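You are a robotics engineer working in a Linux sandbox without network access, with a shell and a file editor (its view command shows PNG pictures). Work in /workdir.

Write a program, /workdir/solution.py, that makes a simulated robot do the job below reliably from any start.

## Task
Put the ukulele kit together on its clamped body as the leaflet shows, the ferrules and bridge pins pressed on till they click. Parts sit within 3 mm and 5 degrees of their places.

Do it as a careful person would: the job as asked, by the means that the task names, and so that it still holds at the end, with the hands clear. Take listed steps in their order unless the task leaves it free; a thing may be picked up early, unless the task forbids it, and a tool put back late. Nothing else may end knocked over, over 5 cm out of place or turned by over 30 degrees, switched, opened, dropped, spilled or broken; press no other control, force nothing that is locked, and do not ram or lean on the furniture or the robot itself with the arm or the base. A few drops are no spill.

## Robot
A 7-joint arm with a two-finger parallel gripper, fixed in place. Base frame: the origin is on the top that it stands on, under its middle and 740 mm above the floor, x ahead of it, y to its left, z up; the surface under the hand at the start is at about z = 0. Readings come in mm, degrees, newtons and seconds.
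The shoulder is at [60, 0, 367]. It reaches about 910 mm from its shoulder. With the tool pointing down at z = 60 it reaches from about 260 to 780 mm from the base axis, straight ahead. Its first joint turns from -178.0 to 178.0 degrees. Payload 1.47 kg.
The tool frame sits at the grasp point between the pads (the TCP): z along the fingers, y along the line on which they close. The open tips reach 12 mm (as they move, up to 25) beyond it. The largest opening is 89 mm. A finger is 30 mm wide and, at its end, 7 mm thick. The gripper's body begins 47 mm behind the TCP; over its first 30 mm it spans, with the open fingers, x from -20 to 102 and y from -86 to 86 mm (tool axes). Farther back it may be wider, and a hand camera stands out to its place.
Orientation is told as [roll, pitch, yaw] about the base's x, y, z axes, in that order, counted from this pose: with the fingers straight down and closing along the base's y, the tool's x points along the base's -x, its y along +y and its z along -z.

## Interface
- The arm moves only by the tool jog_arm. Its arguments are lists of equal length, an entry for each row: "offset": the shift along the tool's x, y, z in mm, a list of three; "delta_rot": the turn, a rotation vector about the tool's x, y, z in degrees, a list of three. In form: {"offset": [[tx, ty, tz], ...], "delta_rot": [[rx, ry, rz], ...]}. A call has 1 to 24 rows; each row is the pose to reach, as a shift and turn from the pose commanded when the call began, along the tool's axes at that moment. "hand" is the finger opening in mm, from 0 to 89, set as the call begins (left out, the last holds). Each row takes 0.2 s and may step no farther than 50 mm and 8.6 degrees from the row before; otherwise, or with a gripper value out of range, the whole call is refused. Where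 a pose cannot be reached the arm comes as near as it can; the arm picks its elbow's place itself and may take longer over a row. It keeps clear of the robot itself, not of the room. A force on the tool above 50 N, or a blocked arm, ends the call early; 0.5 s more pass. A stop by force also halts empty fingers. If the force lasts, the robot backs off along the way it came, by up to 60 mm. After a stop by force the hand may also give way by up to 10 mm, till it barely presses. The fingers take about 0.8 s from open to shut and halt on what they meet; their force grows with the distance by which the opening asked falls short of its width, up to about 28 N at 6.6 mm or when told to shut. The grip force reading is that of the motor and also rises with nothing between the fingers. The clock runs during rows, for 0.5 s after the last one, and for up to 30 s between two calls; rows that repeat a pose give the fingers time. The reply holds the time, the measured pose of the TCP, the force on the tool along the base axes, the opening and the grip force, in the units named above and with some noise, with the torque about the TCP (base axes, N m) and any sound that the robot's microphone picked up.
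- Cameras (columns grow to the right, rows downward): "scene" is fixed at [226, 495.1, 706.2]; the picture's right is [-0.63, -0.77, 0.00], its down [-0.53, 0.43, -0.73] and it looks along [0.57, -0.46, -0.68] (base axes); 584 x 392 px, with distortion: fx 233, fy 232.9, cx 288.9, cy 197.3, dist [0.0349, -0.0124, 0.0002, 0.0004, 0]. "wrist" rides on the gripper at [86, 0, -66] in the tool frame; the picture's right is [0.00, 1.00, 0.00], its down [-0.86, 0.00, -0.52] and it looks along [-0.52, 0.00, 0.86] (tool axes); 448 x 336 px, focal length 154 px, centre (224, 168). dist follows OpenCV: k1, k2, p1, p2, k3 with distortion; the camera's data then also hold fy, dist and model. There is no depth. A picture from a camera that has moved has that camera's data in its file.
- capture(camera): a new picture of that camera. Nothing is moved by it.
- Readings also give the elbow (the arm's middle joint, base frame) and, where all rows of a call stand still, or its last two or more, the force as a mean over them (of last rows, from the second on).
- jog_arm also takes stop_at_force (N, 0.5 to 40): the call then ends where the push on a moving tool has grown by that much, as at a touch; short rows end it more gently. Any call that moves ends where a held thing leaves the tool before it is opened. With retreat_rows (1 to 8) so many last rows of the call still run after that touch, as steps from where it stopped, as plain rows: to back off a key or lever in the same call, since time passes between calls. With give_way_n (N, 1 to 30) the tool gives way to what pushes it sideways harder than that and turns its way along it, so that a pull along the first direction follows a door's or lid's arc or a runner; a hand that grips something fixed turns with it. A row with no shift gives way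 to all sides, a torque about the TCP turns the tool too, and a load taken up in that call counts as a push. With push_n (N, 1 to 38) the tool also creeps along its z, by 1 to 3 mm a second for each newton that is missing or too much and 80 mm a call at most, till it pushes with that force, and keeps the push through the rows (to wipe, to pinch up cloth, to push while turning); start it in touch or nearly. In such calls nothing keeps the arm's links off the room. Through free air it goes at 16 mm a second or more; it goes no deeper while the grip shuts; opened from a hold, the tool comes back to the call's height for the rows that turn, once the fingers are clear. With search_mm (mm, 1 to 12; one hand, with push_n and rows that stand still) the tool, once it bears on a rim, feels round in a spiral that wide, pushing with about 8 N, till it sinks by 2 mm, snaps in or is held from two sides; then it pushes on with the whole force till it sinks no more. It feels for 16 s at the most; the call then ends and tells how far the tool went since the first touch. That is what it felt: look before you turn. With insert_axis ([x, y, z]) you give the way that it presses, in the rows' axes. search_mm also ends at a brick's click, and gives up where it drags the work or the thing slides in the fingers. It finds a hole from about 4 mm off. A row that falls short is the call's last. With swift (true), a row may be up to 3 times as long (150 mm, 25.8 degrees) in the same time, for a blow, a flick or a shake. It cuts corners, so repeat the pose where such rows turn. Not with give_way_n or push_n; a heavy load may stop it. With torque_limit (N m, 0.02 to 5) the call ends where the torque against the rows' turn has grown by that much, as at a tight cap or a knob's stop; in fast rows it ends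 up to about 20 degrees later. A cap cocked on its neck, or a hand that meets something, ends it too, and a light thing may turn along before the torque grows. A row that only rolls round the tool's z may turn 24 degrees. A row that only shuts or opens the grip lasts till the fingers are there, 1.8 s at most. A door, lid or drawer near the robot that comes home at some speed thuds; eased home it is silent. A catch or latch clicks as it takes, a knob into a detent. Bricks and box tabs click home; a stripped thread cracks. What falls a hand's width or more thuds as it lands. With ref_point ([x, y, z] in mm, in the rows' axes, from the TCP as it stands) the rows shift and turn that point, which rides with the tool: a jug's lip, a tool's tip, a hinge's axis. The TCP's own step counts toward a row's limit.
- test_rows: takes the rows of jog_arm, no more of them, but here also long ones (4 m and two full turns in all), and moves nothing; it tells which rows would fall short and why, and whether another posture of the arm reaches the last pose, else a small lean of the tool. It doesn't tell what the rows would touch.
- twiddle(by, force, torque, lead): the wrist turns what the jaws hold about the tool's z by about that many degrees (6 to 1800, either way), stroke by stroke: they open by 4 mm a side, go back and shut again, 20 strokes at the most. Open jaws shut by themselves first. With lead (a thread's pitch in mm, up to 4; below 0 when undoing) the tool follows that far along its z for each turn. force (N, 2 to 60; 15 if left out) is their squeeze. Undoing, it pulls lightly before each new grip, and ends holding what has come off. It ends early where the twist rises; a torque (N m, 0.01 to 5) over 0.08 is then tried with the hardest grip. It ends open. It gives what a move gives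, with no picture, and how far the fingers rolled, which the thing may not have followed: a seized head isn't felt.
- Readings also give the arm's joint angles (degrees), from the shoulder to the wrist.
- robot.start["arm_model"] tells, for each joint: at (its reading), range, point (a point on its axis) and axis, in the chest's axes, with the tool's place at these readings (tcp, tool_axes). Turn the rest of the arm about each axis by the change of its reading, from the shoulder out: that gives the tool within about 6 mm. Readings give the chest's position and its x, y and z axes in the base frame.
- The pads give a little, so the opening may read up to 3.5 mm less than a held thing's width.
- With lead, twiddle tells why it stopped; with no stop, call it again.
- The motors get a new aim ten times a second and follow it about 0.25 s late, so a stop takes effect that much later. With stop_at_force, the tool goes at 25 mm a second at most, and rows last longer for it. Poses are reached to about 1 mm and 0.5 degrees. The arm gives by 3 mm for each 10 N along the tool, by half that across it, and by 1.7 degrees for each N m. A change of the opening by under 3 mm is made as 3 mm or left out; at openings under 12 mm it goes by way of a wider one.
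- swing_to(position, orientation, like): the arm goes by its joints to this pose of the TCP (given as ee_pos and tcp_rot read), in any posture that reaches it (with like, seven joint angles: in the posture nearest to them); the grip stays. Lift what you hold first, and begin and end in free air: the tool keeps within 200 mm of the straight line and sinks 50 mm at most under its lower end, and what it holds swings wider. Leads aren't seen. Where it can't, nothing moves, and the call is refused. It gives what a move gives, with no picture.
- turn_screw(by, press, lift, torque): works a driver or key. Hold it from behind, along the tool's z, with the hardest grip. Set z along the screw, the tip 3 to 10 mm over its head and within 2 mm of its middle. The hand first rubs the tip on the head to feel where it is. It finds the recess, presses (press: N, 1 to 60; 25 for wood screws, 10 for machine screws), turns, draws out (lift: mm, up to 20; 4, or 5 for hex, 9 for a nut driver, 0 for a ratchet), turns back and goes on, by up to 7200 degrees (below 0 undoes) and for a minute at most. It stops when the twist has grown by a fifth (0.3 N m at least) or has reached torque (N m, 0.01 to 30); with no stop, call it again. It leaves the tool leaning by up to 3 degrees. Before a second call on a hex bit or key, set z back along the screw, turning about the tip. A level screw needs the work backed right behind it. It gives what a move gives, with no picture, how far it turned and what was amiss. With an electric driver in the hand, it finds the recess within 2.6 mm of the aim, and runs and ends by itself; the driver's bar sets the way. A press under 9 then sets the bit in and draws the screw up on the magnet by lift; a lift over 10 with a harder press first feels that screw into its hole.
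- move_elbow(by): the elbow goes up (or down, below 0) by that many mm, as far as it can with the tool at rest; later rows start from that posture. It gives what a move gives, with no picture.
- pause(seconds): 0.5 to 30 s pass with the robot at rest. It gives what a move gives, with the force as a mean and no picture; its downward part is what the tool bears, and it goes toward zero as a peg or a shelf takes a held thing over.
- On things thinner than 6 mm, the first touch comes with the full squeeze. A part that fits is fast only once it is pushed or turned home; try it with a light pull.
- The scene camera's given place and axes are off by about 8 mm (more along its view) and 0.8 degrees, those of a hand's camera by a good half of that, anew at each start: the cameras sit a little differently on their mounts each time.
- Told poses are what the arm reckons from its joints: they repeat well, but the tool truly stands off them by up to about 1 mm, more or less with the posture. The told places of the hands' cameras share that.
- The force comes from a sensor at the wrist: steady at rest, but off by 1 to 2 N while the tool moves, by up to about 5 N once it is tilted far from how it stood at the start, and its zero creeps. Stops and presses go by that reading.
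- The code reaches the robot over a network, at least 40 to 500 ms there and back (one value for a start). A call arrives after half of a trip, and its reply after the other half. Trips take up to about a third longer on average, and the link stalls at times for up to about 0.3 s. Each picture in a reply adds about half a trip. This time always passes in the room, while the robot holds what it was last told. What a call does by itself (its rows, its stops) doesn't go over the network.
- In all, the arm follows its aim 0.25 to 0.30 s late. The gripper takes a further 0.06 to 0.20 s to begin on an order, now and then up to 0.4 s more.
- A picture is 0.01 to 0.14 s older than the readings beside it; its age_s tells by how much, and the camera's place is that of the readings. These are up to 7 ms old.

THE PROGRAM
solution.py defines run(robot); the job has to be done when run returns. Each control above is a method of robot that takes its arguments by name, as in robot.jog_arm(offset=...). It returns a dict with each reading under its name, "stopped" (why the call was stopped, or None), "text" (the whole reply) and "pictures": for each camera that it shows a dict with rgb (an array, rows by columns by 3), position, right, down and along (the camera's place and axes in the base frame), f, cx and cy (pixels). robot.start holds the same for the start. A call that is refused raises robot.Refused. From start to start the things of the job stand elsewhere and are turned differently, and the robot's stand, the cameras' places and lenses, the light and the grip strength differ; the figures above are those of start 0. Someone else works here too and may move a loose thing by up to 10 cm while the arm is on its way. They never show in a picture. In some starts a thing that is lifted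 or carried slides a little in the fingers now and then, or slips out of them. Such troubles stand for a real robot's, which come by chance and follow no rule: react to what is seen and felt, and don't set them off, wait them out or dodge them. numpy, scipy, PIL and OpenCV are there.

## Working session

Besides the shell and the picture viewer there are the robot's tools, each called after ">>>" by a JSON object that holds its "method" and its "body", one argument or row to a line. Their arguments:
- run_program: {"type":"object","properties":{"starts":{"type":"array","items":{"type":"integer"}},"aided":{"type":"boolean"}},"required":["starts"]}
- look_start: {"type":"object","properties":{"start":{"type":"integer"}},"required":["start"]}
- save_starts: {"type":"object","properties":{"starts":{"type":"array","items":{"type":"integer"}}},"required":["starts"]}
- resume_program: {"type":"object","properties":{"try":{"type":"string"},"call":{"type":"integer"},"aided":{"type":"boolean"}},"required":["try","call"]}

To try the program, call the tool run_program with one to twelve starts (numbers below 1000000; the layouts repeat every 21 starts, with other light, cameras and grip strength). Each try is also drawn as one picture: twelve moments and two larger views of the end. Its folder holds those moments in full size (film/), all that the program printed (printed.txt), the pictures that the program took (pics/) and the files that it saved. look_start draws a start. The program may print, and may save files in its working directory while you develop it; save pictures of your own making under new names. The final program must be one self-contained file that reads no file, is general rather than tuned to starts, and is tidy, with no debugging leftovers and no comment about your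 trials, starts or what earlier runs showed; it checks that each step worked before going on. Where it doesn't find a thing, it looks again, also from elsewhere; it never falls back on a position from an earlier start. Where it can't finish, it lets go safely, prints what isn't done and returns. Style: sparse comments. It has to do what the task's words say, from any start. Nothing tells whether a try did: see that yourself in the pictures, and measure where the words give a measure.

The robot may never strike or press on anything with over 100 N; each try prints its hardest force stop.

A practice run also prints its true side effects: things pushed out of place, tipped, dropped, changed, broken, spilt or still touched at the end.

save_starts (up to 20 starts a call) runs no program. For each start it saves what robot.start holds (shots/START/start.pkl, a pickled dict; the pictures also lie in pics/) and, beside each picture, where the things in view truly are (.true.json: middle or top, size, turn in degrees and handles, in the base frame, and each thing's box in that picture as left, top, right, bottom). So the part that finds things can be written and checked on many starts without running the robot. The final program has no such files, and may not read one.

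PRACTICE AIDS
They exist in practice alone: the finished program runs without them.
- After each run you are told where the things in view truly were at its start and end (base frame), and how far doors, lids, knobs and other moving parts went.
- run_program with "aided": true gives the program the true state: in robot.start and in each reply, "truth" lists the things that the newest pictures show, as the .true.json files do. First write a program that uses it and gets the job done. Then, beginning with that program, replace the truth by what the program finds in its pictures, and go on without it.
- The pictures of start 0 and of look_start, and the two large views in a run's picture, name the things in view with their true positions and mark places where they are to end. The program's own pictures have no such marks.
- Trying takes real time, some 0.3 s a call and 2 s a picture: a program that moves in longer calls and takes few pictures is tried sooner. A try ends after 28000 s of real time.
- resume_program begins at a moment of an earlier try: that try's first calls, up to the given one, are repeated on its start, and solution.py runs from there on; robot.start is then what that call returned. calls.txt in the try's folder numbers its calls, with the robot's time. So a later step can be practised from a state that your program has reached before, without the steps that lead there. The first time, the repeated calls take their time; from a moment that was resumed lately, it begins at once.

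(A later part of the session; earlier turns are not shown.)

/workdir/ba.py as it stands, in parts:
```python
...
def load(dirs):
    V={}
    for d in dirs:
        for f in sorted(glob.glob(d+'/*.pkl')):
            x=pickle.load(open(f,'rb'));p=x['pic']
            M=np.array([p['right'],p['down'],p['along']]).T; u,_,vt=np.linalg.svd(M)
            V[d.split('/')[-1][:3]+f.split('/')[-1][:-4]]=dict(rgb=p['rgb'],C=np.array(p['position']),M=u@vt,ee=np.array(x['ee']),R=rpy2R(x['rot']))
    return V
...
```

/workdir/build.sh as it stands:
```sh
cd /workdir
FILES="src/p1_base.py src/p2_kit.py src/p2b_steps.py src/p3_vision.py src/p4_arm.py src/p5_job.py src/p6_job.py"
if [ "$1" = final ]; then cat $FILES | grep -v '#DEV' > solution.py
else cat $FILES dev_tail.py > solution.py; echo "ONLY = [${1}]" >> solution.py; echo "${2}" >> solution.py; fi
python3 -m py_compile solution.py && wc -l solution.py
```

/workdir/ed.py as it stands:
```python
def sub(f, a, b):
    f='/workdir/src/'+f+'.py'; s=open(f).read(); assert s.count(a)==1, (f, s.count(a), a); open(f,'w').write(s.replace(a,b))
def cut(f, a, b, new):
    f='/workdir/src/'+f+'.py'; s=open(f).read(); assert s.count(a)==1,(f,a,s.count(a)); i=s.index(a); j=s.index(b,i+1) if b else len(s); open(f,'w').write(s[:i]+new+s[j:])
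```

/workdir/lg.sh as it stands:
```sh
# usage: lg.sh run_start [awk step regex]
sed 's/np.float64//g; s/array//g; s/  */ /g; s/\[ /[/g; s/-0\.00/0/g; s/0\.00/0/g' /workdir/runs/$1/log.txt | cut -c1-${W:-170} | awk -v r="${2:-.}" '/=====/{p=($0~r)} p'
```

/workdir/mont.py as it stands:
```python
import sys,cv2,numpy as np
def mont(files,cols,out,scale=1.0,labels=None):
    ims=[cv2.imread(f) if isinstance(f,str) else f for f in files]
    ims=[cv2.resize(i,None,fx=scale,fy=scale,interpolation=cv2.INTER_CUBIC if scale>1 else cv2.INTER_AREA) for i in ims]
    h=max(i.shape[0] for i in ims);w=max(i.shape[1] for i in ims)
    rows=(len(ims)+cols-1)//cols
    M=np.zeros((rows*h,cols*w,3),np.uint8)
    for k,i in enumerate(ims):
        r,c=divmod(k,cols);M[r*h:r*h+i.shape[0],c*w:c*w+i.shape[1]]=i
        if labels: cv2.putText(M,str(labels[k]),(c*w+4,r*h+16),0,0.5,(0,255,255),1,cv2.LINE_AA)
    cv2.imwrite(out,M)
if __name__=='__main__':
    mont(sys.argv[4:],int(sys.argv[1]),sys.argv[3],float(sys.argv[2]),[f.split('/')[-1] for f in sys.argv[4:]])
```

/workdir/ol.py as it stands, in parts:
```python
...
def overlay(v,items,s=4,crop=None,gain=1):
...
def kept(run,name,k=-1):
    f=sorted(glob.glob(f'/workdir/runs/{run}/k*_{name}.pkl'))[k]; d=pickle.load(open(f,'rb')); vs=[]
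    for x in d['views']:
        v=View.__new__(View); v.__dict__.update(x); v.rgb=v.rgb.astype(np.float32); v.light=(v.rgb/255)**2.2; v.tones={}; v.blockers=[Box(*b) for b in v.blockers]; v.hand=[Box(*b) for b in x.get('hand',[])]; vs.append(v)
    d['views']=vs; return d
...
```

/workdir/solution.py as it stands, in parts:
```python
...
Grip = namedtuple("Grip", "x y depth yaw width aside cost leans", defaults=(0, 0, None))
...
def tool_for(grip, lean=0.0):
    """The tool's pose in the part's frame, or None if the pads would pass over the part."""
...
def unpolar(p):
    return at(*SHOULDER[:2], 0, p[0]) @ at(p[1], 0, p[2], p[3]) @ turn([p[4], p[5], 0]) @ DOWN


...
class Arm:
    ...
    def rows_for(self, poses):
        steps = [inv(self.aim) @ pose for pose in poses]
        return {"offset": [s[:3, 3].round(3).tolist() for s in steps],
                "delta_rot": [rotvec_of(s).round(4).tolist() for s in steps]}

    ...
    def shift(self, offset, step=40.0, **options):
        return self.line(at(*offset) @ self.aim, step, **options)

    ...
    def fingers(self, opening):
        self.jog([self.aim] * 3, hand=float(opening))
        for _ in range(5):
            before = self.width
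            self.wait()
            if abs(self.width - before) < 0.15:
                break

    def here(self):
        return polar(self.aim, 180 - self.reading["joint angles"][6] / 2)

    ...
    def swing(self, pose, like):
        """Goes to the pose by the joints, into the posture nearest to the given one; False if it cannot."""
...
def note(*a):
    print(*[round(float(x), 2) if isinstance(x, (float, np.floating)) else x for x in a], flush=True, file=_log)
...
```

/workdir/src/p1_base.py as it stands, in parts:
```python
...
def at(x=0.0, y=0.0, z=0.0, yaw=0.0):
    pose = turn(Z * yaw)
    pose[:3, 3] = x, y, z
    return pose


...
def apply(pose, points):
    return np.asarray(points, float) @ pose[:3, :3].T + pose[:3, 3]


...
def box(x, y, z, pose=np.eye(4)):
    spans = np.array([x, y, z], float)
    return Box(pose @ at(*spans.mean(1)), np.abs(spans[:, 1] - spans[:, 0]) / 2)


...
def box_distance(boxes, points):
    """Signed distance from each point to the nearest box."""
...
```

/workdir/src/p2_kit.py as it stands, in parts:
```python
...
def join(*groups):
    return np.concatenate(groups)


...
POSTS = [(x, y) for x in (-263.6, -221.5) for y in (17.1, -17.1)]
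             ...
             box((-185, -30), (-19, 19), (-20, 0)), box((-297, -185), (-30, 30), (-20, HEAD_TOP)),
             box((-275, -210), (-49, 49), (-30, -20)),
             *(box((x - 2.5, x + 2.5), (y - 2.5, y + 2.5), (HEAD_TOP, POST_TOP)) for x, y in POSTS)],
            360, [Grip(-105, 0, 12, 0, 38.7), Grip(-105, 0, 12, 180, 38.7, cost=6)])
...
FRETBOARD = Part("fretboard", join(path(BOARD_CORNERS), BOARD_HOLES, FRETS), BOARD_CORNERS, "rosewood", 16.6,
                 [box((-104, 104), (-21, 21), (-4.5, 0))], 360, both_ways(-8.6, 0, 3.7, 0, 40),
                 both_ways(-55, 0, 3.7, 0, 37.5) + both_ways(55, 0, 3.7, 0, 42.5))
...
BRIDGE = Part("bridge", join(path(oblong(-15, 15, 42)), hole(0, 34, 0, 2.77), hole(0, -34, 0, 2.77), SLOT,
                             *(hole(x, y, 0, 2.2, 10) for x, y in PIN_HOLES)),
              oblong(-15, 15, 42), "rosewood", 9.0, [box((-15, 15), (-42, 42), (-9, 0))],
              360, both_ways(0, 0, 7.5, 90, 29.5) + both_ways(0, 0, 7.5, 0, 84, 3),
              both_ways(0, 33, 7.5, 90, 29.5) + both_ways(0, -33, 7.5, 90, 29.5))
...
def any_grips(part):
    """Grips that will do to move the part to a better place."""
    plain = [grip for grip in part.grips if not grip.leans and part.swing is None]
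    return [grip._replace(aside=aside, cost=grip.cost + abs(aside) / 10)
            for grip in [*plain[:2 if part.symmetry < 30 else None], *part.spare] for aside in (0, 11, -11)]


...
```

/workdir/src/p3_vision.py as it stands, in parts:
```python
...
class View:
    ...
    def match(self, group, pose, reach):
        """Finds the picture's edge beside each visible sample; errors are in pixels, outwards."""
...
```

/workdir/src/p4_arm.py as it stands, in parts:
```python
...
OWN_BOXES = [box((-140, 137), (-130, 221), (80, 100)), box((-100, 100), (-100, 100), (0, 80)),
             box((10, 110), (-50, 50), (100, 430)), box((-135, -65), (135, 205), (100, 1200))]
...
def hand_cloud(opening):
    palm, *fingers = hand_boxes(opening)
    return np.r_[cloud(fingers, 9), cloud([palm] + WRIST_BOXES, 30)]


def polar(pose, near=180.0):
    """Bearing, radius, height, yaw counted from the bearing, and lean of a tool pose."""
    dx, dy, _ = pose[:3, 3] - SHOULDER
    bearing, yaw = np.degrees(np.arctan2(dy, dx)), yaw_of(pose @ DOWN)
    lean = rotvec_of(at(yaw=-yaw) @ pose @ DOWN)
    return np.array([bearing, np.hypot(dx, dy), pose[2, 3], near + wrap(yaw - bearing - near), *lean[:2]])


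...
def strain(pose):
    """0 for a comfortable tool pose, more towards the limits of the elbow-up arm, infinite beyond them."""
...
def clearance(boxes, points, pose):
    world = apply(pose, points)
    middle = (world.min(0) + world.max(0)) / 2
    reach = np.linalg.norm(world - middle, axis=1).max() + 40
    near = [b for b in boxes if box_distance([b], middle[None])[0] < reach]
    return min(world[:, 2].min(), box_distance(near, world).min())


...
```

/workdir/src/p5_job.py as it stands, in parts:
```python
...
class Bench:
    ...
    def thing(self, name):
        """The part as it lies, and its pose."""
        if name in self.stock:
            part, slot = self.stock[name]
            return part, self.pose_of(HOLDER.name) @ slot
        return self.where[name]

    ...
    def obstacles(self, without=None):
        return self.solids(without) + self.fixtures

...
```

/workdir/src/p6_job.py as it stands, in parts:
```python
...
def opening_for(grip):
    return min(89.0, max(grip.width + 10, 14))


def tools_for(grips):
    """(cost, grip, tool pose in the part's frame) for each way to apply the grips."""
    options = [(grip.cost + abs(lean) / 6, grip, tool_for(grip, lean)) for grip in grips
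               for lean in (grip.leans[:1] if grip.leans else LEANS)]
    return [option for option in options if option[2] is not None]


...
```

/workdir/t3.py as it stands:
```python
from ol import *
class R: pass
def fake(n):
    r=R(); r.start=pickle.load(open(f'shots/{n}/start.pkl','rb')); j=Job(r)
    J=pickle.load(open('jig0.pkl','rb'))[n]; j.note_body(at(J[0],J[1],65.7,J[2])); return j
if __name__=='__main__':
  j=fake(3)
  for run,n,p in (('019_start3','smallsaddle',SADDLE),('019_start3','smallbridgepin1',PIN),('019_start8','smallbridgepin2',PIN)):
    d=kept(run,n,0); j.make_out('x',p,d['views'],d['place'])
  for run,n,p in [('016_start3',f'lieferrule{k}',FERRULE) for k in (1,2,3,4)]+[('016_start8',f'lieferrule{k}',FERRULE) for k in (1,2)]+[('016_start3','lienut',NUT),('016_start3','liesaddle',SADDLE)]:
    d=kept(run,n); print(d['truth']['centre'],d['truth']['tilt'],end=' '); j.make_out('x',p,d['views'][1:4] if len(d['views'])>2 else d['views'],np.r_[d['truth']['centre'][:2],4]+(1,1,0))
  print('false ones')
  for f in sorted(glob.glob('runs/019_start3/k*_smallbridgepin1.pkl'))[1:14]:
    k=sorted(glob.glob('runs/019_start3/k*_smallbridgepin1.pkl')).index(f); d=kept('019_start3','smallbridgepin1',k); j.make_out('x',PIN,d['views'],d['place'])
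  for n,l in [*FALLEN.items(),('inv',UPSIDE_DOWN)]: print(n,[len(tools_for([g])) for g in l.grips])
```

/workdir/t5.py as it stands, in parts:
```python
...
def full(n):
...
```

```bash
cd /workdir && W=190 sh lg.sh 023_start35 '= bridge [0-9]' | head -22; W=190 sh lg.sh 023_start34 '= bridge [0-9]' | head -12; python3 - <<'E'
import pickle,numpy as np
np.set_printoptions(suppress=True,precision=1)
s=pickle.load(open('/workdir/shots/13/start.pkl','rb')); m=s['arm_model']
for k,v in m.items(): print(k,np.array(v).tolist())
E
```

```text
===== bridge 1025.5
spot bridge ((1.81), (0.95), ([200.06, 13.97, 9.12]), 1, 0)
choose 16.59 (0, 0, 7.5, 90, 29.5, 0, 0, None) 0 [8.00 141.00 31.00 263.00 0 -32.00] [-64.00 511.00 97.00 244.00 0 -32.00]
choose 16.36 (0, 33, 7.5, 90, 29.5, 0, 0.0, None) 0 [19.00 148.00 31.00 252.00 0 -24.00] True
 !! short ((17.207563381452232), (0.40465937177434574)) [31.9, 3.7, 0.5, 173.5, -54.8, 33.9, -4.4] [0.50 -0.80 -0.20]
 !! short ((17.17470124094673), (0.40465937177434574)) [31.8, 3.6, 0.4, 173.7, -55.0, 33.8, -4.3] [0.60 -0.80 -0.10]
 unwind [8.2, -14.9, -0.2, 123.6, -0.3, 71.4, 0.4] [456.40 54.70 380.40]
 !! short ((18.183125826196274), (0.35973564028016713)) [11.1, 2.3, 21.2, 174.6, -56.0, 34.3, -3.9] [0.70 -0.80 0.30]
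TROUBLE the arm could not get there
 !! short ((15.000333329629713), (0.0)) [11.3, 0.9, 21.6, 175.1, -54.0, 34.4, -5.5] [0.60 -0.70 0]
 straighten 0 [8.00 -54.00 -35.00 177.00 -22.00 62.00 -120] [-11.00 -48.00 -10 178.00 1.00 59.00 -137.00]
spot bridge ((1.76), (0.96), ([200.10, 14.14, 9.37]), 1, 0)
choose 16.2 (0, 0, 7.5, 90, 29.5, 0, 0, None) 0 [8.00 141.00 31.00 263.00 0 -32.00] [-64.00 511.00 97.00 244.00 0 -32.00]
choose 15.84 (0, 33, 7.5, 90, 29.5, 0, 0.0, None) 0 [19.00 148.00 31.00 251.00 0 -24.00] True
 !! short ((18.256246008618863), (0.062489311206992706)) [48.0, 2.1, -15.0, 174.7, -53.1, 33.3, -5.5] [0.50 -0.70 0]
 !! short ((18.126450457765717), (0.062489311206992706)) [48.1, 2.0, -14.9, 174.9, -53.1, 33.3, -5.4] [0.50 -0.80 0.20]
 unwind [8.0, -14.9, 0.1, 123.8, 0.0, 71.3, 0.1] [456.10 56.90 379.80]
 !! short ((17.831765225609384), (0.1750976734186984)) [11.0, 2.7, 21.1, 174.4, -56.0, 34.5, -3.5] [0.60 -0.70 0.10]
TROUBLE the arm could not get there
 straighten 0 [35.00 -86.00 -68.00 173.00 -56.00 89.00 -92.00] [4.00 -53.00 -30 178.00 -17.00 61.00 -124.00]
spot bridge ((1.65), (0.92), ([200.17, 14.23, 9.36]), 1, 0)
choose 16.34 (0, 0, 7.5, 90, 29.5, 0, 0, None) 0 [8.00 141.00 31.00 263.00 0 -32.00] [-64.00 511.00 97.00 244.00 0 -32.00]
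===== bridge 1152.3
spot bridge ((1.5), (0.95), ([172.53, -10.98, 9.70]), -21, 0)
choose 26.91 (0, 0, 7.5, 180, 84, 11, 4.1, None) 0 [-5.00 111.00 22.00 345.00 0 32.00] True
 straighten 348.44 [45.00 -56.00 -39.00 138.00 -10 114.00 -134.00] [-7.00 -39.00 -6.00 138.00 2.00 112.00 -170]
 !! short ((18.827612973058976), (0.35495979401540795)) [85.2, -36.3, -119.4, 164.0, -52.0, 47.7, -136.8] [-0.10 0.10 0.80]
 straighten 348.1 [42.00 -58.00 -36.00 140 -8.00 115.00 -134.00] [-5.00 -43.00 -7.00 140 2.00 113.00 -167.00]
 unwind [-6.3, -15.2, -0.8, 124.1, 0.0, 71.0, -0.1] [456.50 -49.90 379.40]
 !! short ((74.48272728736531), (0.2650785940670776)) [44.9, -21.6, -67.0, 170.5, -21.0, 53.8, -156.1] [-0.20 0.50 0.90]
 straighten 20 [39.00 -29.00 -61.00 170 -24.00 61.00 -153.00] [-6.00 -17.00 -8.00 171.00 2.00 57.00 -174.00]
 !! short ((47.6345072241704), (0.3813510963106964)) [45.4, -1.9, -58.3, 170.2, 4.0, 42.7, -175.7] [-0.30 0.20 0.80]
 straighten 0 [45.00 -2.00 -58.00 170 4.00 43.00 -176.00] [45.00 -2.00 -58.00 170 4.00 43.00 -176.00]
 unwind [-3.7, -15.1, -1.6, 123.9, -0.5, 71.1, 0.5] [458.20 -38.80 379.60]
at [-47.22, -2.45, 1.74, 125.87, 0.08, 56.61, 134.56]
range [[-175.0, 175.0], [-116.0, 118.0], [-175.0, 175.0], [-3.0, 181.0], [-175.0, 175.0], [-95.0, 178.0], [-175.0, 175.0]]
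point [[60.0, 0.0, 0.0], [60.0, 0.0, 0.0], [51.5, 9.2, 292.8], [88.3, -28.2, 295.0], [318.6, -262.6, 171.0], [318.6, -262.6, 171.0], [371.8, -316.8, 74.0]]
axis [[0.0, 0.0, 1.0], [0.7339, 0.6792, 0.0], [-0.029, 0.0313, 0.9991], [0.7129, 0.7012, -0.0013], [0.5848, -0.5955, -0.5508], [0.7135, 0.7007, -0.0002], [-0.0005, 0.0003, -1.0]]
slides [False, False, False, False, False, False, False]
tcp [371.7, -316.7, -75.8]
tool_axes [[-1.0, 0.0013, 0.0005], [0.0013, 1.0, 0.0003], [-0.0005, 0.0003, -1.0]]
```

```bash
cd /workdir && cat > e1.py <<'E'
from ed import *
sub('p2_kit','''             box((-275, -210), (-49, 49), (-30, -20)),
''','''             *(box((x - 3, x + 14), (y * 1.7, y * 3), (-30, -11)) for x, y in POSTS),
''')
E
python3 e1.py; cat > t2.py <<'E'
from t5 import *
for n in (13,14):
    j,steps=full(n); ol.note=lambda *a: None
    part,pose=j.thing('bridge'); boxes=j.obstacles('bridge'); others=[b for b in boxes if not any(b is o for o in OWN_BOXES)]; res=[]
    for cost,grip,tool in tools_for(any_grips(BRIDGE)):
        pick=pose@tool; s=strain(pick)
        if s<np.inf:
            hand=hand_cloud(opening_for(grip)); up=hand[hand[:,2]<-25]
            res.append((round(cost+s,1),tuple(grip)[:6],polar(pick).round().tolist(),round(clearance(others,hand,at(z=3)@pick),1),round(clearance(others,up,at(z=3)@pick),1),round(min(box_distance(OWN_BOXES,apply(at(z=z)@pick,hand)).min() for z in (0,20)),1)))
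    print(n)
    for r in sorted([r for r in res if r[3]>1.2 and r[4]>3],key=lambda r:-min(r[5],35)+r[0]*.5)[:7]: print('  ',r)
E
python3 t2.py
```

```text
13
   (np.float64(15.5), (0, 0, 7.5, 180, 84, 0), [-5.0, 115.0, 22.0, 344.0, -0.0, 40.0], np.float64(5.8), np.float64(8.0), np.float64(18.7))
   (np.float64(16.6), (0, 0, 7.5, 180, 84, 11), [-5.0, 113.0, 22.0, 344.0, -0.0, 40.0], np.float64(5.8), np.float64(8.0), np.float64(17.4))
   (np.float64(14.7), (0, 0, 7.5, 180, 84, 0), [-5.0, 113.0, 22.0, 344.0, -0.0, 36.0], np.float64(5.9), np.float64(14.7), np.float64(14.6))
   (np.float64(15.8), (0, 0, 7.5, 180, 84, 11), [-5.0, 112.0, 22.0, 344.0, -0.0, 36.0], np.float64(5.9), np.float64(14.7), np.float64(13.1))
   (np.float64(13.9), (0, 0, 7.5, 180, 84, 0), [-5.0, 112.0, 21.0, 344.0, -0.0, 32.0], np.float64(6.0), np.float64(21.1), np.float64(6.8))
   (np.float64(7.3), (0, 33, 7.5, 90, 29.5, 0), [14.0, 132.0, 30.0, 235.0, 0.0, -44.0], np.float64(5.1), np.float64(6.0), np.float64(1.8))
   (np.float64(15.0), (0, 0, 7.5, 180, 84, 11), [-5.0, 111.0, 21.0, 344.0, -0.0, 32.0], np.float64(6.0), np.float64(21.1), np.float64(5.2))
14
   (np.float64(6.5), (0, 0, 7.5, 0, 84, 0), [6.0, 138.0, 20.0, 175.0, -0.0, -20.0], np.float64(6.1), np.float64(8.7), np.float64(42.7))
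   (np.float64(7.0), (0, 0, 7.5, 0, 84, 0), [6.0, 139.0, 20.0, 175.0, -0.0, -24.0], np.float64(6.1), np.float64(8.0), np.float64(50.9))
   (np.float64(7.7), (0, 0, 7.5, 0, 84, 0), [6.0, 140.0, 21.0, 175.0, -0.0, -28.0], np.float64(6.0), np.float64(7.2), np.float64(57.9))
   (np.float64(7.7), (0, 0, 7.5, 0, 84, -11), [6.0, 136.0, 20.0, 175.0, -0.0, -20.0], np.float64(6.1), np.float64(7.8), np.float64(41.1))
   (np.float64(6.7), (0, 0, 7.5, 0, 84, 0), [6.0, 137.0, 19.0, 175.0, -0.0, -16.0], np.float64(6.2), np.float64(11.7), np.float64(34.4))
   (np.float64(8.1), (0, 0, 7.5, 0, 84, -11), [6.0, 137.0, 20.0, 175.0, -0.0, -24.0], np.float64(6.1), np.float64(6.2), np.float64(49.3))
   (np.float64(8.3), (0, 0, 7.5, 0, 84, 0), [6.0, 142.0, 21.0, 175.0, -0.0, -32.0], np.float64(5.4), np.float64(5.4), np.float64(58.9))
```

```bash
cd /workdir && cat > exp4.py <<'E'

def run(robot):
    arm = Arm(robot)
    arm.shift((0, 0, 30))
    arm.swing(unpolar([0, 400, 380, 180, 0, 0]), [0, -15, 0, 124, 0, 71, 0])
    pose = at(172.3, -10.3, 9, -21); k = 0
    for grip in [Grip(0, 33, 7.5, 90, 29.5), Grip(0, 33, 7.5, 270, 29.5), Grip(0, 38, 7.5, 270, 29.5), Grip(0, 0, 7.5, 180, 84), Grip(0, 0, 7.5, 0, 84)]:
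        arm.fingers(opening_for(grip))
        for lean in (-36, -28, -20, 28, 36, 44, 52, 60):
            tool = tool_for(grip, lean)
            if tool is None: continue
            goal = pose @ tool; p = polar(goal)
            room = box_distance(OWN_BOXES, apply(goal, hand_cloud(opening_for(grip)))).min()
            if room < 0: continue
            a = arm.here(); high = np.r_[p[0], p[1] + 100, 200, p[3:]]; mid = np.r_[p[0], p[1] + 30, 70, p[3:]]
            rows = [unpolar(a + (high - a) * s) for s in (.33, .66, 1)] + [unpolar(mid), goal]
            text = robot.test_rows(**arm.rows_for(rows))["text"]
            note(tuple(grip)[:5], lean, p.round(), round(room, 1), strain(goal), text.split("\n")[0][:420] if "every row" not in text else "OK")
            if k == 0 and "every row" not in text: k = 1; note(text[:900])
E
sh build.sh; cat exp4.py >> solution.py
```

```text
1906 solution.py
```

>>> {"method": "run_program", "body": {
  "starts": [13]
}}

```text
start 13: the program ran to its end; ended at 26 s after 26 calls; force stops 0; side effects: none; picture: runs/024_start13/film.png
truly, at the start (base frame, mm): ukulele neck middle [383.0, -38.0, 31.0], turned -94.0 degrees; fretboard middle [97.0, -241.0, 15.0], turned -88.0 degrees; bridge middle [172.0, -10.0, 5.0], turned -21.0 degrees; carved rosette middle [248.0, 72.0, 6.0], turned -95.0 degrees; bone nut middle [294.0, -665.0, 18.0], turned 9.0 degrees; bone saddle middle [332.0, -659.0, 19.0], turned 9.0 degrees; brass ferrule middle [216.0, -658.0, 18.0], turned -81.0 degrees; brass ferrule middle [222.0, -697.0, 18.0], turned -81.0 degrees; brass ferrule middle [251.0, -652.0, 18.0], turned -81.0 degrees; brass ferrule middle [258.0, -691.0, 18.0], turned -81.0 degrees; leaflet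 middle [572.0, -270.0, 133.0], turned -94.0 degrees; neck rest middle [383.0, -40.0, 14.0], turned -94.0 degrees
truly, at the end (base frame, mm): ukulele neck middle [383.0, -38.0, 31.0], turned -94.0 degrees; fretboard middle [97.0, -241.0, 15.0], turned -88.0 degrees; bridge middle [172.0, -10.0, 5.0], turned -21.0 degrees; carved rosette middle [248.0, 72.0, 6.0], turned -95.0 degrees; bone nut middle [294.0, -665.0, 18.0], turned 9.0 degrees; bone saddle middle [332.0, -659.0, 19.0], turned 9.0 degrees; brass ferrule middle [216.0, -658.0, 18.0], turned -81.0 degrees; brass ferrule middle [222.0, -697.0, 18.0], turned -81.0 degrees; brass ferrule middle [251.0, -652.0, 18.0], turned -81.0 degrees; brass ferrule middle [258.0, -691.0, 18.0], turned -81.0 degrees; neck rest middle [383.0, -40.0, 14.0], turned -94.0 degrees; leaflet middle [572.0, -270.0, 133.0], turned -94.0 degrees
```

```bash
cd /workdir && W=520 sh lg.sh 024_start13 2>/dev/null; sed 's/\.00//g; s/  */ /g' runs/024_start13/log.txt | cut -c1-460 | head -40
```

```text
(0, 33, 7.5, 90, 29.5) -36 [ 12 130 31 237 0 -36] 3.5 0.0 would fall short: row 5 (row 5: the arm would meet the robot's body; short by 17.0 mm and 0.0 degrees; no clear posture reaches the last pose from here; it does with the tool turned by [4.0, 11.0, -9.0] degrees about the base axes)
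would fall short: row 5 (row 5: the arm would meet the robot's body; short by 17.0 mm and 0.0 degrees; no clear posture reaches the last pose from here; it does with the tool turned by [4.0, 11.0, -9.0] degrees about the base axes)
(0, 33, 7.5, 270, 29.5) 36 [ 12 130 31 57 -0 36] 3.5 4.77 would fall short: row 5 (row 5: the arm would meet the robot's body; short by 17.0 mm and 0.0 degrees; no clear posture reaches the last pose from here; it does with the tool turned by [-7.0, 12.0, -6.0] degrees about the base axes)
(0, 33, 7.5, 270, 29.5) 44 [ 14 132 30 55 -0 44] 7.7 5.25 would fall short: row 5 (row 5: the arm would meet the robot's body; short by 11.0 mm and 0.0 degrees; no clear posture reaches the last pose from here; it does with the tool turned by [-13.0, -3.0, 7.0] degrees about the base axes)
(0, 33, 7.5, 270, 29.5) 52 [ 15 134 29 54 -0 52] 13.0 5.49 OK
(0, 38, 7.5, 270, 29.5) 28 [ 13 131 31 56 -0 28] 0.7 3.96 would fall short: row 5 (row 5: the arm would meet the robot's body; short by 18.0 mm and 0.0 degrees; no clear posture reaches the last pose from here; it does with the tool turned by [-7.0, 13.0, -5.0] degrees about the base axes)
(0, 38, 7.5, 270, 29.5) 36 [ 14 133 31 55 -0 36] 4.9 4.95 would fall short: row 5 (row 5: the arm would meet the robot's body; short by 12.0 mm and 0.0 degrees; no clear posture reaches the last pose from here; it does with the tool turned by [-7.0, 12.0, -6.0] degrees about the base axes)
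(0, 38, 7.5, 270, 29.5) 44 [ 15 135 30 54 -0 44] 9.5 5.38 would fall short: row 5 (row 5: the arm would meet the robot's body; short by 8.0 mm and 0.0 degrees; no clear posture reaches the last pose from here; it does with the tool turned by [-13.0, -3.0, 7.0] degrees about the base axes)
(0, 38, 7.5, 270, 29.5) 52 [ 16 137 29 53 -0 52] 14.6 5.59 OK
(0, 0, 7.5, 180, 84) 36 [ -5 114 22 344 -0 36] 14.9 5.72 would fall short: row 5 (row 5: the arm would meet the robot's body; short by 19.0 mm and 0.0 degrees; no clear posture reaches the last pose from here; it does with the tool turned by [-4.0, 13.0, 6.0] degrees about the base axes)
(0, 0, 7.5, 180, 84) 44 [ -6 116 22 345 -0 44] 31.1 5.86 OK
(0, 0, 7.5, 180, 84) 52 [ -6 118 22 345 0 52] 39.5 5.92 OK
(0, 0, 7.5, 0, 84) -36 [ -5 114 22 164 0 -36] 25.8 0.0 OK
(0, 0, 7.5, 0, 84) -28 [ -5 111 21 164 -0 -28] 18.0 0.0 OK
(0, 0, 7.5, 0, 84) -20 [ -5 109 20 164 -0 -20] 8.2 2.14 OK
```

```bash
cd /workdir && F() { W=${3:-140} sh lg.sh $1 "$2" | grep -v '^ push' | grep -v '^ \[' | grep -v straighten; }; F 023_start34 'ferrule 3' | sed -n '6,32p' | grep -v '^sightings'; echo; F 023_start34 'ferrule 4' | sed -n '7,16p' ; echo; F 023_start35 'fretboard' 170 | sed -n '6,40p' | grep -v '^settled\|^down'
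```

```text
at [-0.58 -0.43 0.76 -0.10 0.20 -0.14] [0.20 -0.30 0.10]
closed 13.2 27.8 [0.20 -0.30 0.20]
 !! 406.0 [] stopped in row 9: the held thing left the tool; the commanded pose is 0.0 [317.7, -413.7, 120.3]
TROUBLE it slipped out of the fingers
make out [312.28 -491.72 69.69] 0.71 (True, False, ([308.92, -491.95, 74.69]), -33) []
choose 0.01 (0, 0, 6.8, 90, 13.2, 0, 0, None) 270 [-63.00 551.00 93.00 210 0 0] [-25.00 259.00 86.00 205.00 0 0]
source 0.66 0.8 73 [0.39 -0.23 0 0 0 -12.43] [308.51 -492.15 74.69]
at [-0.08 1.55 -2.68 -0.10 0.10 0.05] [-0.30 -2.90 -1.30]
TROUBLE the fingers met something on the way to the ferrule 3
make out [312.51 -492.15 69.69] 0.79 (True, False, ([308.83, -492.18, 74.69]), 18) []
choose 0.01 (0, 0, 6.8, 0, 13.2, 0, 0, None) 210 [-63.00 552.00 93.00 111.00 0 0] [-25.00 259.00 86.00 115.00 0 0]
source 0.69 0.99 75 [0.41 -0.05 0 0 0 -0.64] [308.52 -492.45 74.70]
at [0.75 0.17 -6.57 0.70 -0.10 -0.18] [-1.00 0.40 2.10]
TROUBLE the fingers met something on the way to the ferrule 3
make out [310.52 -494.45 69.69] 0.74 (True, False, ([308.42, -491.95, 74.69]), -1) []
choose 0.02 (0, 0, 6.8, 60, 13.2, 0, 0, None) 225 [-63.00 551.00 93.00 167.00 0 0] [-25.00 259.00 86.00 175.00 0 0]
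source 0.73 0.98 73 [-0.22 0.11 0.01 0 0 10.45] [308.66 -491.87 74.70]
at [-0.45 -0.16 -0.07 0 -0.10 -0.01] [0.10 -0.30 0.10]
closed 13.5 27.5 [0 -0.10 0]
in hand 0.86 37 [-0.18 -0.06 0 0 0.02 0]
in hand 0.86 37 [-0.03 -0.04 0 0.02 0.02 -0.01]
socket 0.87 132 [0.20 0.21 0.25] [-0.05 -0.51 0.49 0.03 -0.05 -0.01]
gauge 0.55 [-0.10 -0.30 0.30]
settled (0, 0) [0.17 -0.11 -0.10 -0.34 0.03 0.25]

closed 13.5 28.5 [-0.10 -0.30 0.40]
in hand 0.86 37 [-0.10 -0.23 0 0.01 -0.10 0]
in hand 0.84 37 [0.04 0.04 0 0.02 -0.06 -0.01]
socket 0.94 225 [0.22 0.09 0.24] [0.04 -0.35 0.23 0 0 0.02]
gauge 1.22 [0.30 -0.40 0.70]
settled (0, 0) [0.07 0.21 0.09 -0.16 -0.24 0.06]
down [-0.22 0.37 14.21 -0.26 0.26 -0.05] [0 -0.20 0.20]
in hand 0.92 37 [-0.02 0 0 0 -0.10 0]
settled (0, 0) [0.02 0.09 -0.09 0.34 -0.04 0.04]
down [0.16 0.20 13.71 -0.16 -0.14 -0.04] [0.10 0.30 0]

at [-0.14 -0.18 0.04 0.11 0.10 0.09] [0.20 -0.60 0.10]
closed 40.0 27.4 [0.30 -0.80 0]
in hand 0.2 293 [-0.80 -0.40 -0.37 0.19 0.79 -0.02]
in hand 0.32 299 [-0.32 -0.87 0.07 -0.45 0.93 0.66]
socket 0.65 198 [0.25 0.21 0.23] [-0.26 -0.61 0.45 -0.04 -0.06 0.27]
 !! 730.2 [] stopped in row 5: the held thing left the tool; the commanded pose is 20.8 [278.8, -200.9, 99.7]
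TROUBLE it slipped out of the fingers
in place fretboard 0.38 607 [1.10 1.45 0.31 -0.02 0.01 -2.17] 0
spot fretboard ((1.03), (0.63), ([248.38, -192.54, 16.12]), -79, 0)
TROUBLE the fretboard cannot be reached
spot fretboard ((1.05), (0.75), ([261.35, -226.47, 50.27]), -79, 7)
spot fretboard ((1.57), (0.88), ([258.37, -212.61, 71.06]), -78, 11)
choose 0.7 (-8.6, 0, 3.7, 0, 40, 0, 0, None) 0 [-47.00 280 91.00 149.00 -11.00 3.00] [-43.00 299.00 91.00 133.00 0 0]
source 0.94 0.78 597 [0.28 0.12 -0.17 0.49 -0.11 -0.04] [258.57 -212.86 70.93]
at [0.01 -0.45 0.16 0.01 0.33 -0.09] [0.20 -1.00 0.10]
closed 40.0 28.0 [0.30 -1.00 0.10]
in hand 0.86 291 [0.45 -0.04 -0.20 -0.11 -0.07 0]
in hand 0.87 291 [0.03 0.05 0.12 0.09 -0.07 -0.04]
socket 0.34 207 [0.25 0.22 0.21] [0.85 0 0.55 0 -0.12 0.37]
in hand 0.89 291 [-0.33 -0.04 -0.33 -0.13 -1.40 0.04]
in hand 0.89 291 [-0.21 -0.05 -0.24 0.07 -1.34 -0.05]
in hand 0.91 291 [-0.09 0.02 -0.07 0.13 -0.42 -0.16]
in hand 0.88 291 [0.02 0.04 0.05 -0.12 -0.04 0.11]
in hand 0.89 293 [-0.46 -0.10 -0.33 -0.17 -2.12 0.12]
in hand 0.84 291 [0.07 0.01 0.01 0.04 0.62 -0.03]
press 6 0.0 -1.03
in place fretboard 0.94 254 [-0.33 -0.10 0.35 0 0.05 -0.33] 0
```

```bash
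cd /workdir && W=100 sh lg.sh 023_start34 'ferrule 4' | grep '^down\|^settled\|TROUBLE\|^gauge\|^socket' | cut -c1-48 | paste - - | head -16; cat > t8.py <<'E'
import re,glob,sys,collections,numpy as np
G=collections.defaultdict(list)
for f in sorted(glob.glob(f'runs/{sys.argv[1]}_*/log.txt')):
    for sec in open(f).read().split('=====')[1:]:
        name=re.sub(r'[\d.]+','',sec.split('\n')[0]).strip()
        for a in sec.split('\nsocket')[1:]:
            g=re.search(r'\ngauge (\S+)',a); G[name].append((float(g[1]) if g else None,a.count('\nsettled')))
for k,v in G.items():
    print(k,' '.join((f'{g:.1f}' if g is not None else '-')+(f'x{n}' if n!=1 else '') for g,n in v))
E
python3 t8.py 023
cat > t2.py <<'E'
exec(open('ol.py').read())
ims=[]
for k in (0,1):
    d=kept('023_start35','fretboard_hand',k); v=d['views'][0]
    ims.append(overlay(v,[(FRETBOARD.edges,v.tool@d['before'])],s=2,crop=(104,0,240,336),gain=1.4))
cv2.imwrite('v/a.png',np.hstack(ims))
E
python3 t2.py
```

```text
socket 0.94 225 [0.22 0.09 0.24] [0.04 -0.35 0.2	gauge 1.22 [0.30 -0.40 0.70]
settled (0, 0) [0.07 0.21 0.09 -0.16 -0.24 0.06]	down [-0.22 0.37 14.21 -0.26 0.26 -0.05] [0 -0.2
settled (0, 0) [0.02 0.09 -0.09 0.34 -0.04 0.04]	down [0.16 0.20 13.71 -0.16 -0.14 -0.04] [0.10 0
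settled (-0.8, 0) [-0.97 -0.16 -0.29 0.23 0.07 -	down [0.33 -0.26 14.01 0.23 0.07 -0.07] [0.10 0.
settled (0.8, 0) [0.85 0.05 -0.15 -0.25 -0.03 -0	down [-0.35 0.05 14.25 -0.25 -0.03 -0.15] [-0.10
settled (0, 0.8) [-0.17 -0.72 -0.84 -0.25 0.07 -	down [-0.07 0.69 13.47 0.05 0.08 0.10] [0.10 0.1
settled (0, -0.8) [0.04 0.91 0.35 0.16 -0.31 0.1	down [0.35 -0.24 14.26 0.06 0.19 0.10] [0.10 0.1
settled (-1.6, 0) [-1.68 -0.16 0.29 0.17 -0.20 0	down [0.22 -0.05 15.19 0.17 -0.20 0.11] [0.20 -0
settled (1.6, 0) [1.74 -0.04 -0.08 -0.41 0.19 0.	down [-0.60 -0.56 14.92 0.08 0.30 0.09] [-0.20 -
settled (-2.5, 0) [-2.68 0.16 0.09 -0.32 -0.33 0	down [-0.52 0.45 15.09 0.17 -0.23 0.11] [0 0.20 
settled (2.5, 0) [2.29 0.02 0.54 -0.31 0.07 -0.1	down [-0.30 0.11 14.94 -0.31 0.07 -0.17] [-0.30 
TROUBLE the ferrule 4 would not go in	socket 0.86 227 [0.12 0.07 0.17] [1.19 -0.27 0.7
gauge 0.02 [0.10 0 0.30]	settled (0, 0) [-0.14 0.19 -0.40 0.18 -0.05 0.23
down [-0.13 0.39 10.10 0.18 -0.05 0.23] [-0.10 -	down [-0.02 0.23 1.70 -0.32 -0.11 -0.27] [0 0 0.
down [-0.02 0.23 0.30 -0.32 -0.11 -0.27] [0 0.10	
neck - - - - - -x2 - - - - - -
ferrule -1.0x7 -0.1x3 0.7 1.2x10 0.9x10 1.0x10 -0.2x3 0.7 1.7x10 0.5 0.4 0.7 0.3 0.6x3 1.2x3 0.5 0.2 0.6 0.5 -0.5x2 -0.9x3 0.6x2 0.1 1.0 0.6 0.6 1.2x10 0.0 -0.1 -0.3x2 0.2 1.0 0.7 0.3 0.4 1.0x6 0.1x4 -0.4x2 -0.2 0.2x3 -0.1 0.8 0.6 0.7 0.9x2 0.5 -0.4x3 0.7 0.7 -0.9 0.7 0.1 -0.4x3
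fretboard - - - - - - -x0 -x2 - - - - -
nut 0.2 0.8 1.4 0.2 0.6 1.5 0.4 0.5 0.4 0.8 0.5 0.8
rosette -0.2 -0.3 -0.2 -0.5 -0.4 -0.2 -0.1 -0.2 -0.8 2.2x8 -0.2 0.2
bridge - - - - - - - - - -
bridge pin -0.0 -0.5 0.0 0.1 0.2x0 0.2 -0.7x2 0.3x10 -0.5 -0.1 0.0 -0.1 0.3 -0.0 0.1 0.2 -0.1 0.2 -0.7 -0.4 -0.6 -0.0 -0.1 -0.2 -0.1 -0.2 -0.2 0.4 0.3 0.2 -0.0 0.0 0.7 -0.4 0.5 -0.4 -0.4 0.4 0.4 -0.4 0.7
saddle -0.1 0.2 0.1 -0.1 0.5 0.2 0.5 -0.2 0.6
```

View /workdir/v/a.png

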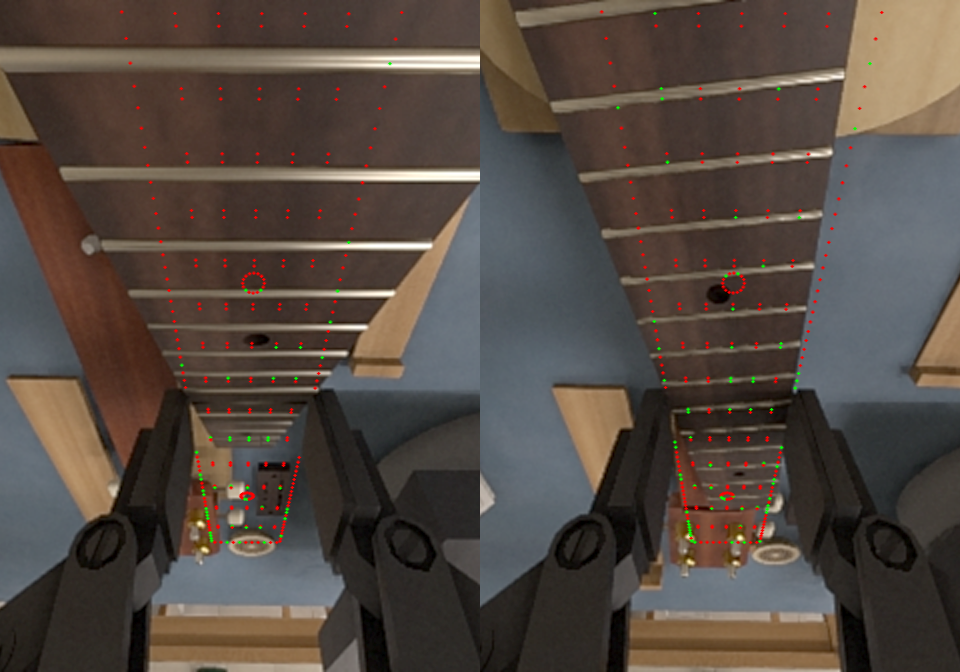

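```bash
cd /workdir && cat > t9.py <<'E'
import re,glob,sys,numpy as np
num=r'\s*(-?[\d.]+)'
for f in sorted(glob.glob(f'runs/{sys.argv[1]}_*/log.txt')):
    for sec in open(f).read().split('=====')[1:]:
        name=sec.split('\n')[0]
        if 'ferrule' not in name: continue
        for a in sec.split('\nchoose')[1:]:
            g=re.search(r'\ngauge (\S+)',a); so=re.search(r'\nsocket (\S+)',a)
            if not g or a.count('\nsettled')<2 or float(so[1])<.6: continue
            grip=float(re.search(r'6.8, (\d+)',a)[1]); out=[]
            for t in a.split('\nsettled')[1:]:
                m=re.match(r' \((\S+), (\S+)\) \['+num*2,t); d=re.findall(r'\ndown \['+num*3,t)
                sh=np.array([float(m[1]),float(m[2])]); c,s=np.cos(np.radians(grip)),np.sin(np.radians(grip))
                # tool x lies along grip yaw
                dev=np.array([float(d[0][0]),float(d[0][1])]); xy=sh+np.array([c*dev[0]+s*dev[1],s*dev[0]-c*dev[1]])
                out.append(f"({xy[0]:.1f},{xy[1]:.1f}){'IN' if float(d[-1][2])<7 else '%.1f'%float(d[-1][2])}")
            print(f.split('/')[1][-2:],name.split()[1],'g',g[1],' '.join(out[:7]))
E
python3 t9.py 023
```

```text
29 1 g -0.98 (-0.3,0.1)12.8 (0.3,-0.3)14.3 (-0.3,-0.4)13.4 (0.8,-0.1)14.3 (0.7,0.7)14.5 (-0.3,-0.7)13.5 (-1.6,-0.2)IN
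29 2 g -0.13 (0.5,0.1)15.2 (0.3,-0.2)15.4 (-1.6,-0.6)IN
30 1 g -0.22 (0.2,-0.0)15.5 (-0.1,-0.4)14.9 (-0.3,0.4)IN
31 3 g 0.6 (0.0,-0.4)14.0 (0.1,0.3)14.5 (-1.0,0.3)IN
31 4 g 1.19 (0.3,-0.1)15.0 (0.2,0.1)15.3 (-1.5,0.1)IN
33 1 g -0.54 (-0.2,-0.1)14.1 (-0.1,0.0)IN
33 2 g -0.88 (0.2,-0.7)15.2 (-0.3,0.2)13.5 (-1.0,-0.3)IN
33 3 g 0.62 (0.0,0.3)13.4 (-0.2,-0.2)IN
34 4 g 1.22 (-0.2,-0.4)14.2 (0.2,-0.2)13.7 (-0.5,0.3)14.0 (0.5,-0.1)14.2 (-0.1,0.1)13.5 (0.3,-0.6)14.3 (-1.4,0.1)15.2
35 2 g -0.29 (-0.2,0.3)14.5 (-0.4,0.4)IN
36 4 g 0.96 (0.3,0.2)14.9 (-0.4,0.1)14.2 (-0.6,-0.1)13.8 (0.3,-0.1)13.3 (-0.1,1.2)14.6 (-0.3,-0.5)IN
37 1 g 0.11 (-0.3,0.1)14.0 (0.1,0.1)14.1 (-0.5,0.1)14.0 (0.6,-0.4)IN
37 2 g -0.42 (-0.3,-0.5)14.0 (-0.2,-0.2)IN
37 3 g 0.2 (-0.0,0.0)14.7 (-0.1,-0.1)14.6 (-0.9,0.2)IN
38 4 g 0.95 (-0.4,-0.2)14.2 (-0.0,-0.2)IN
39 2 g -0.38 (0.7,0.1)15.1 (-0.7,0.5)14.3 (-0.9,-0.4)IN
40 4 g -0.43 (0.0,-0.7)15.2 (-0.2,-0.1)13.7 (-0.8,-0.1)IN
```

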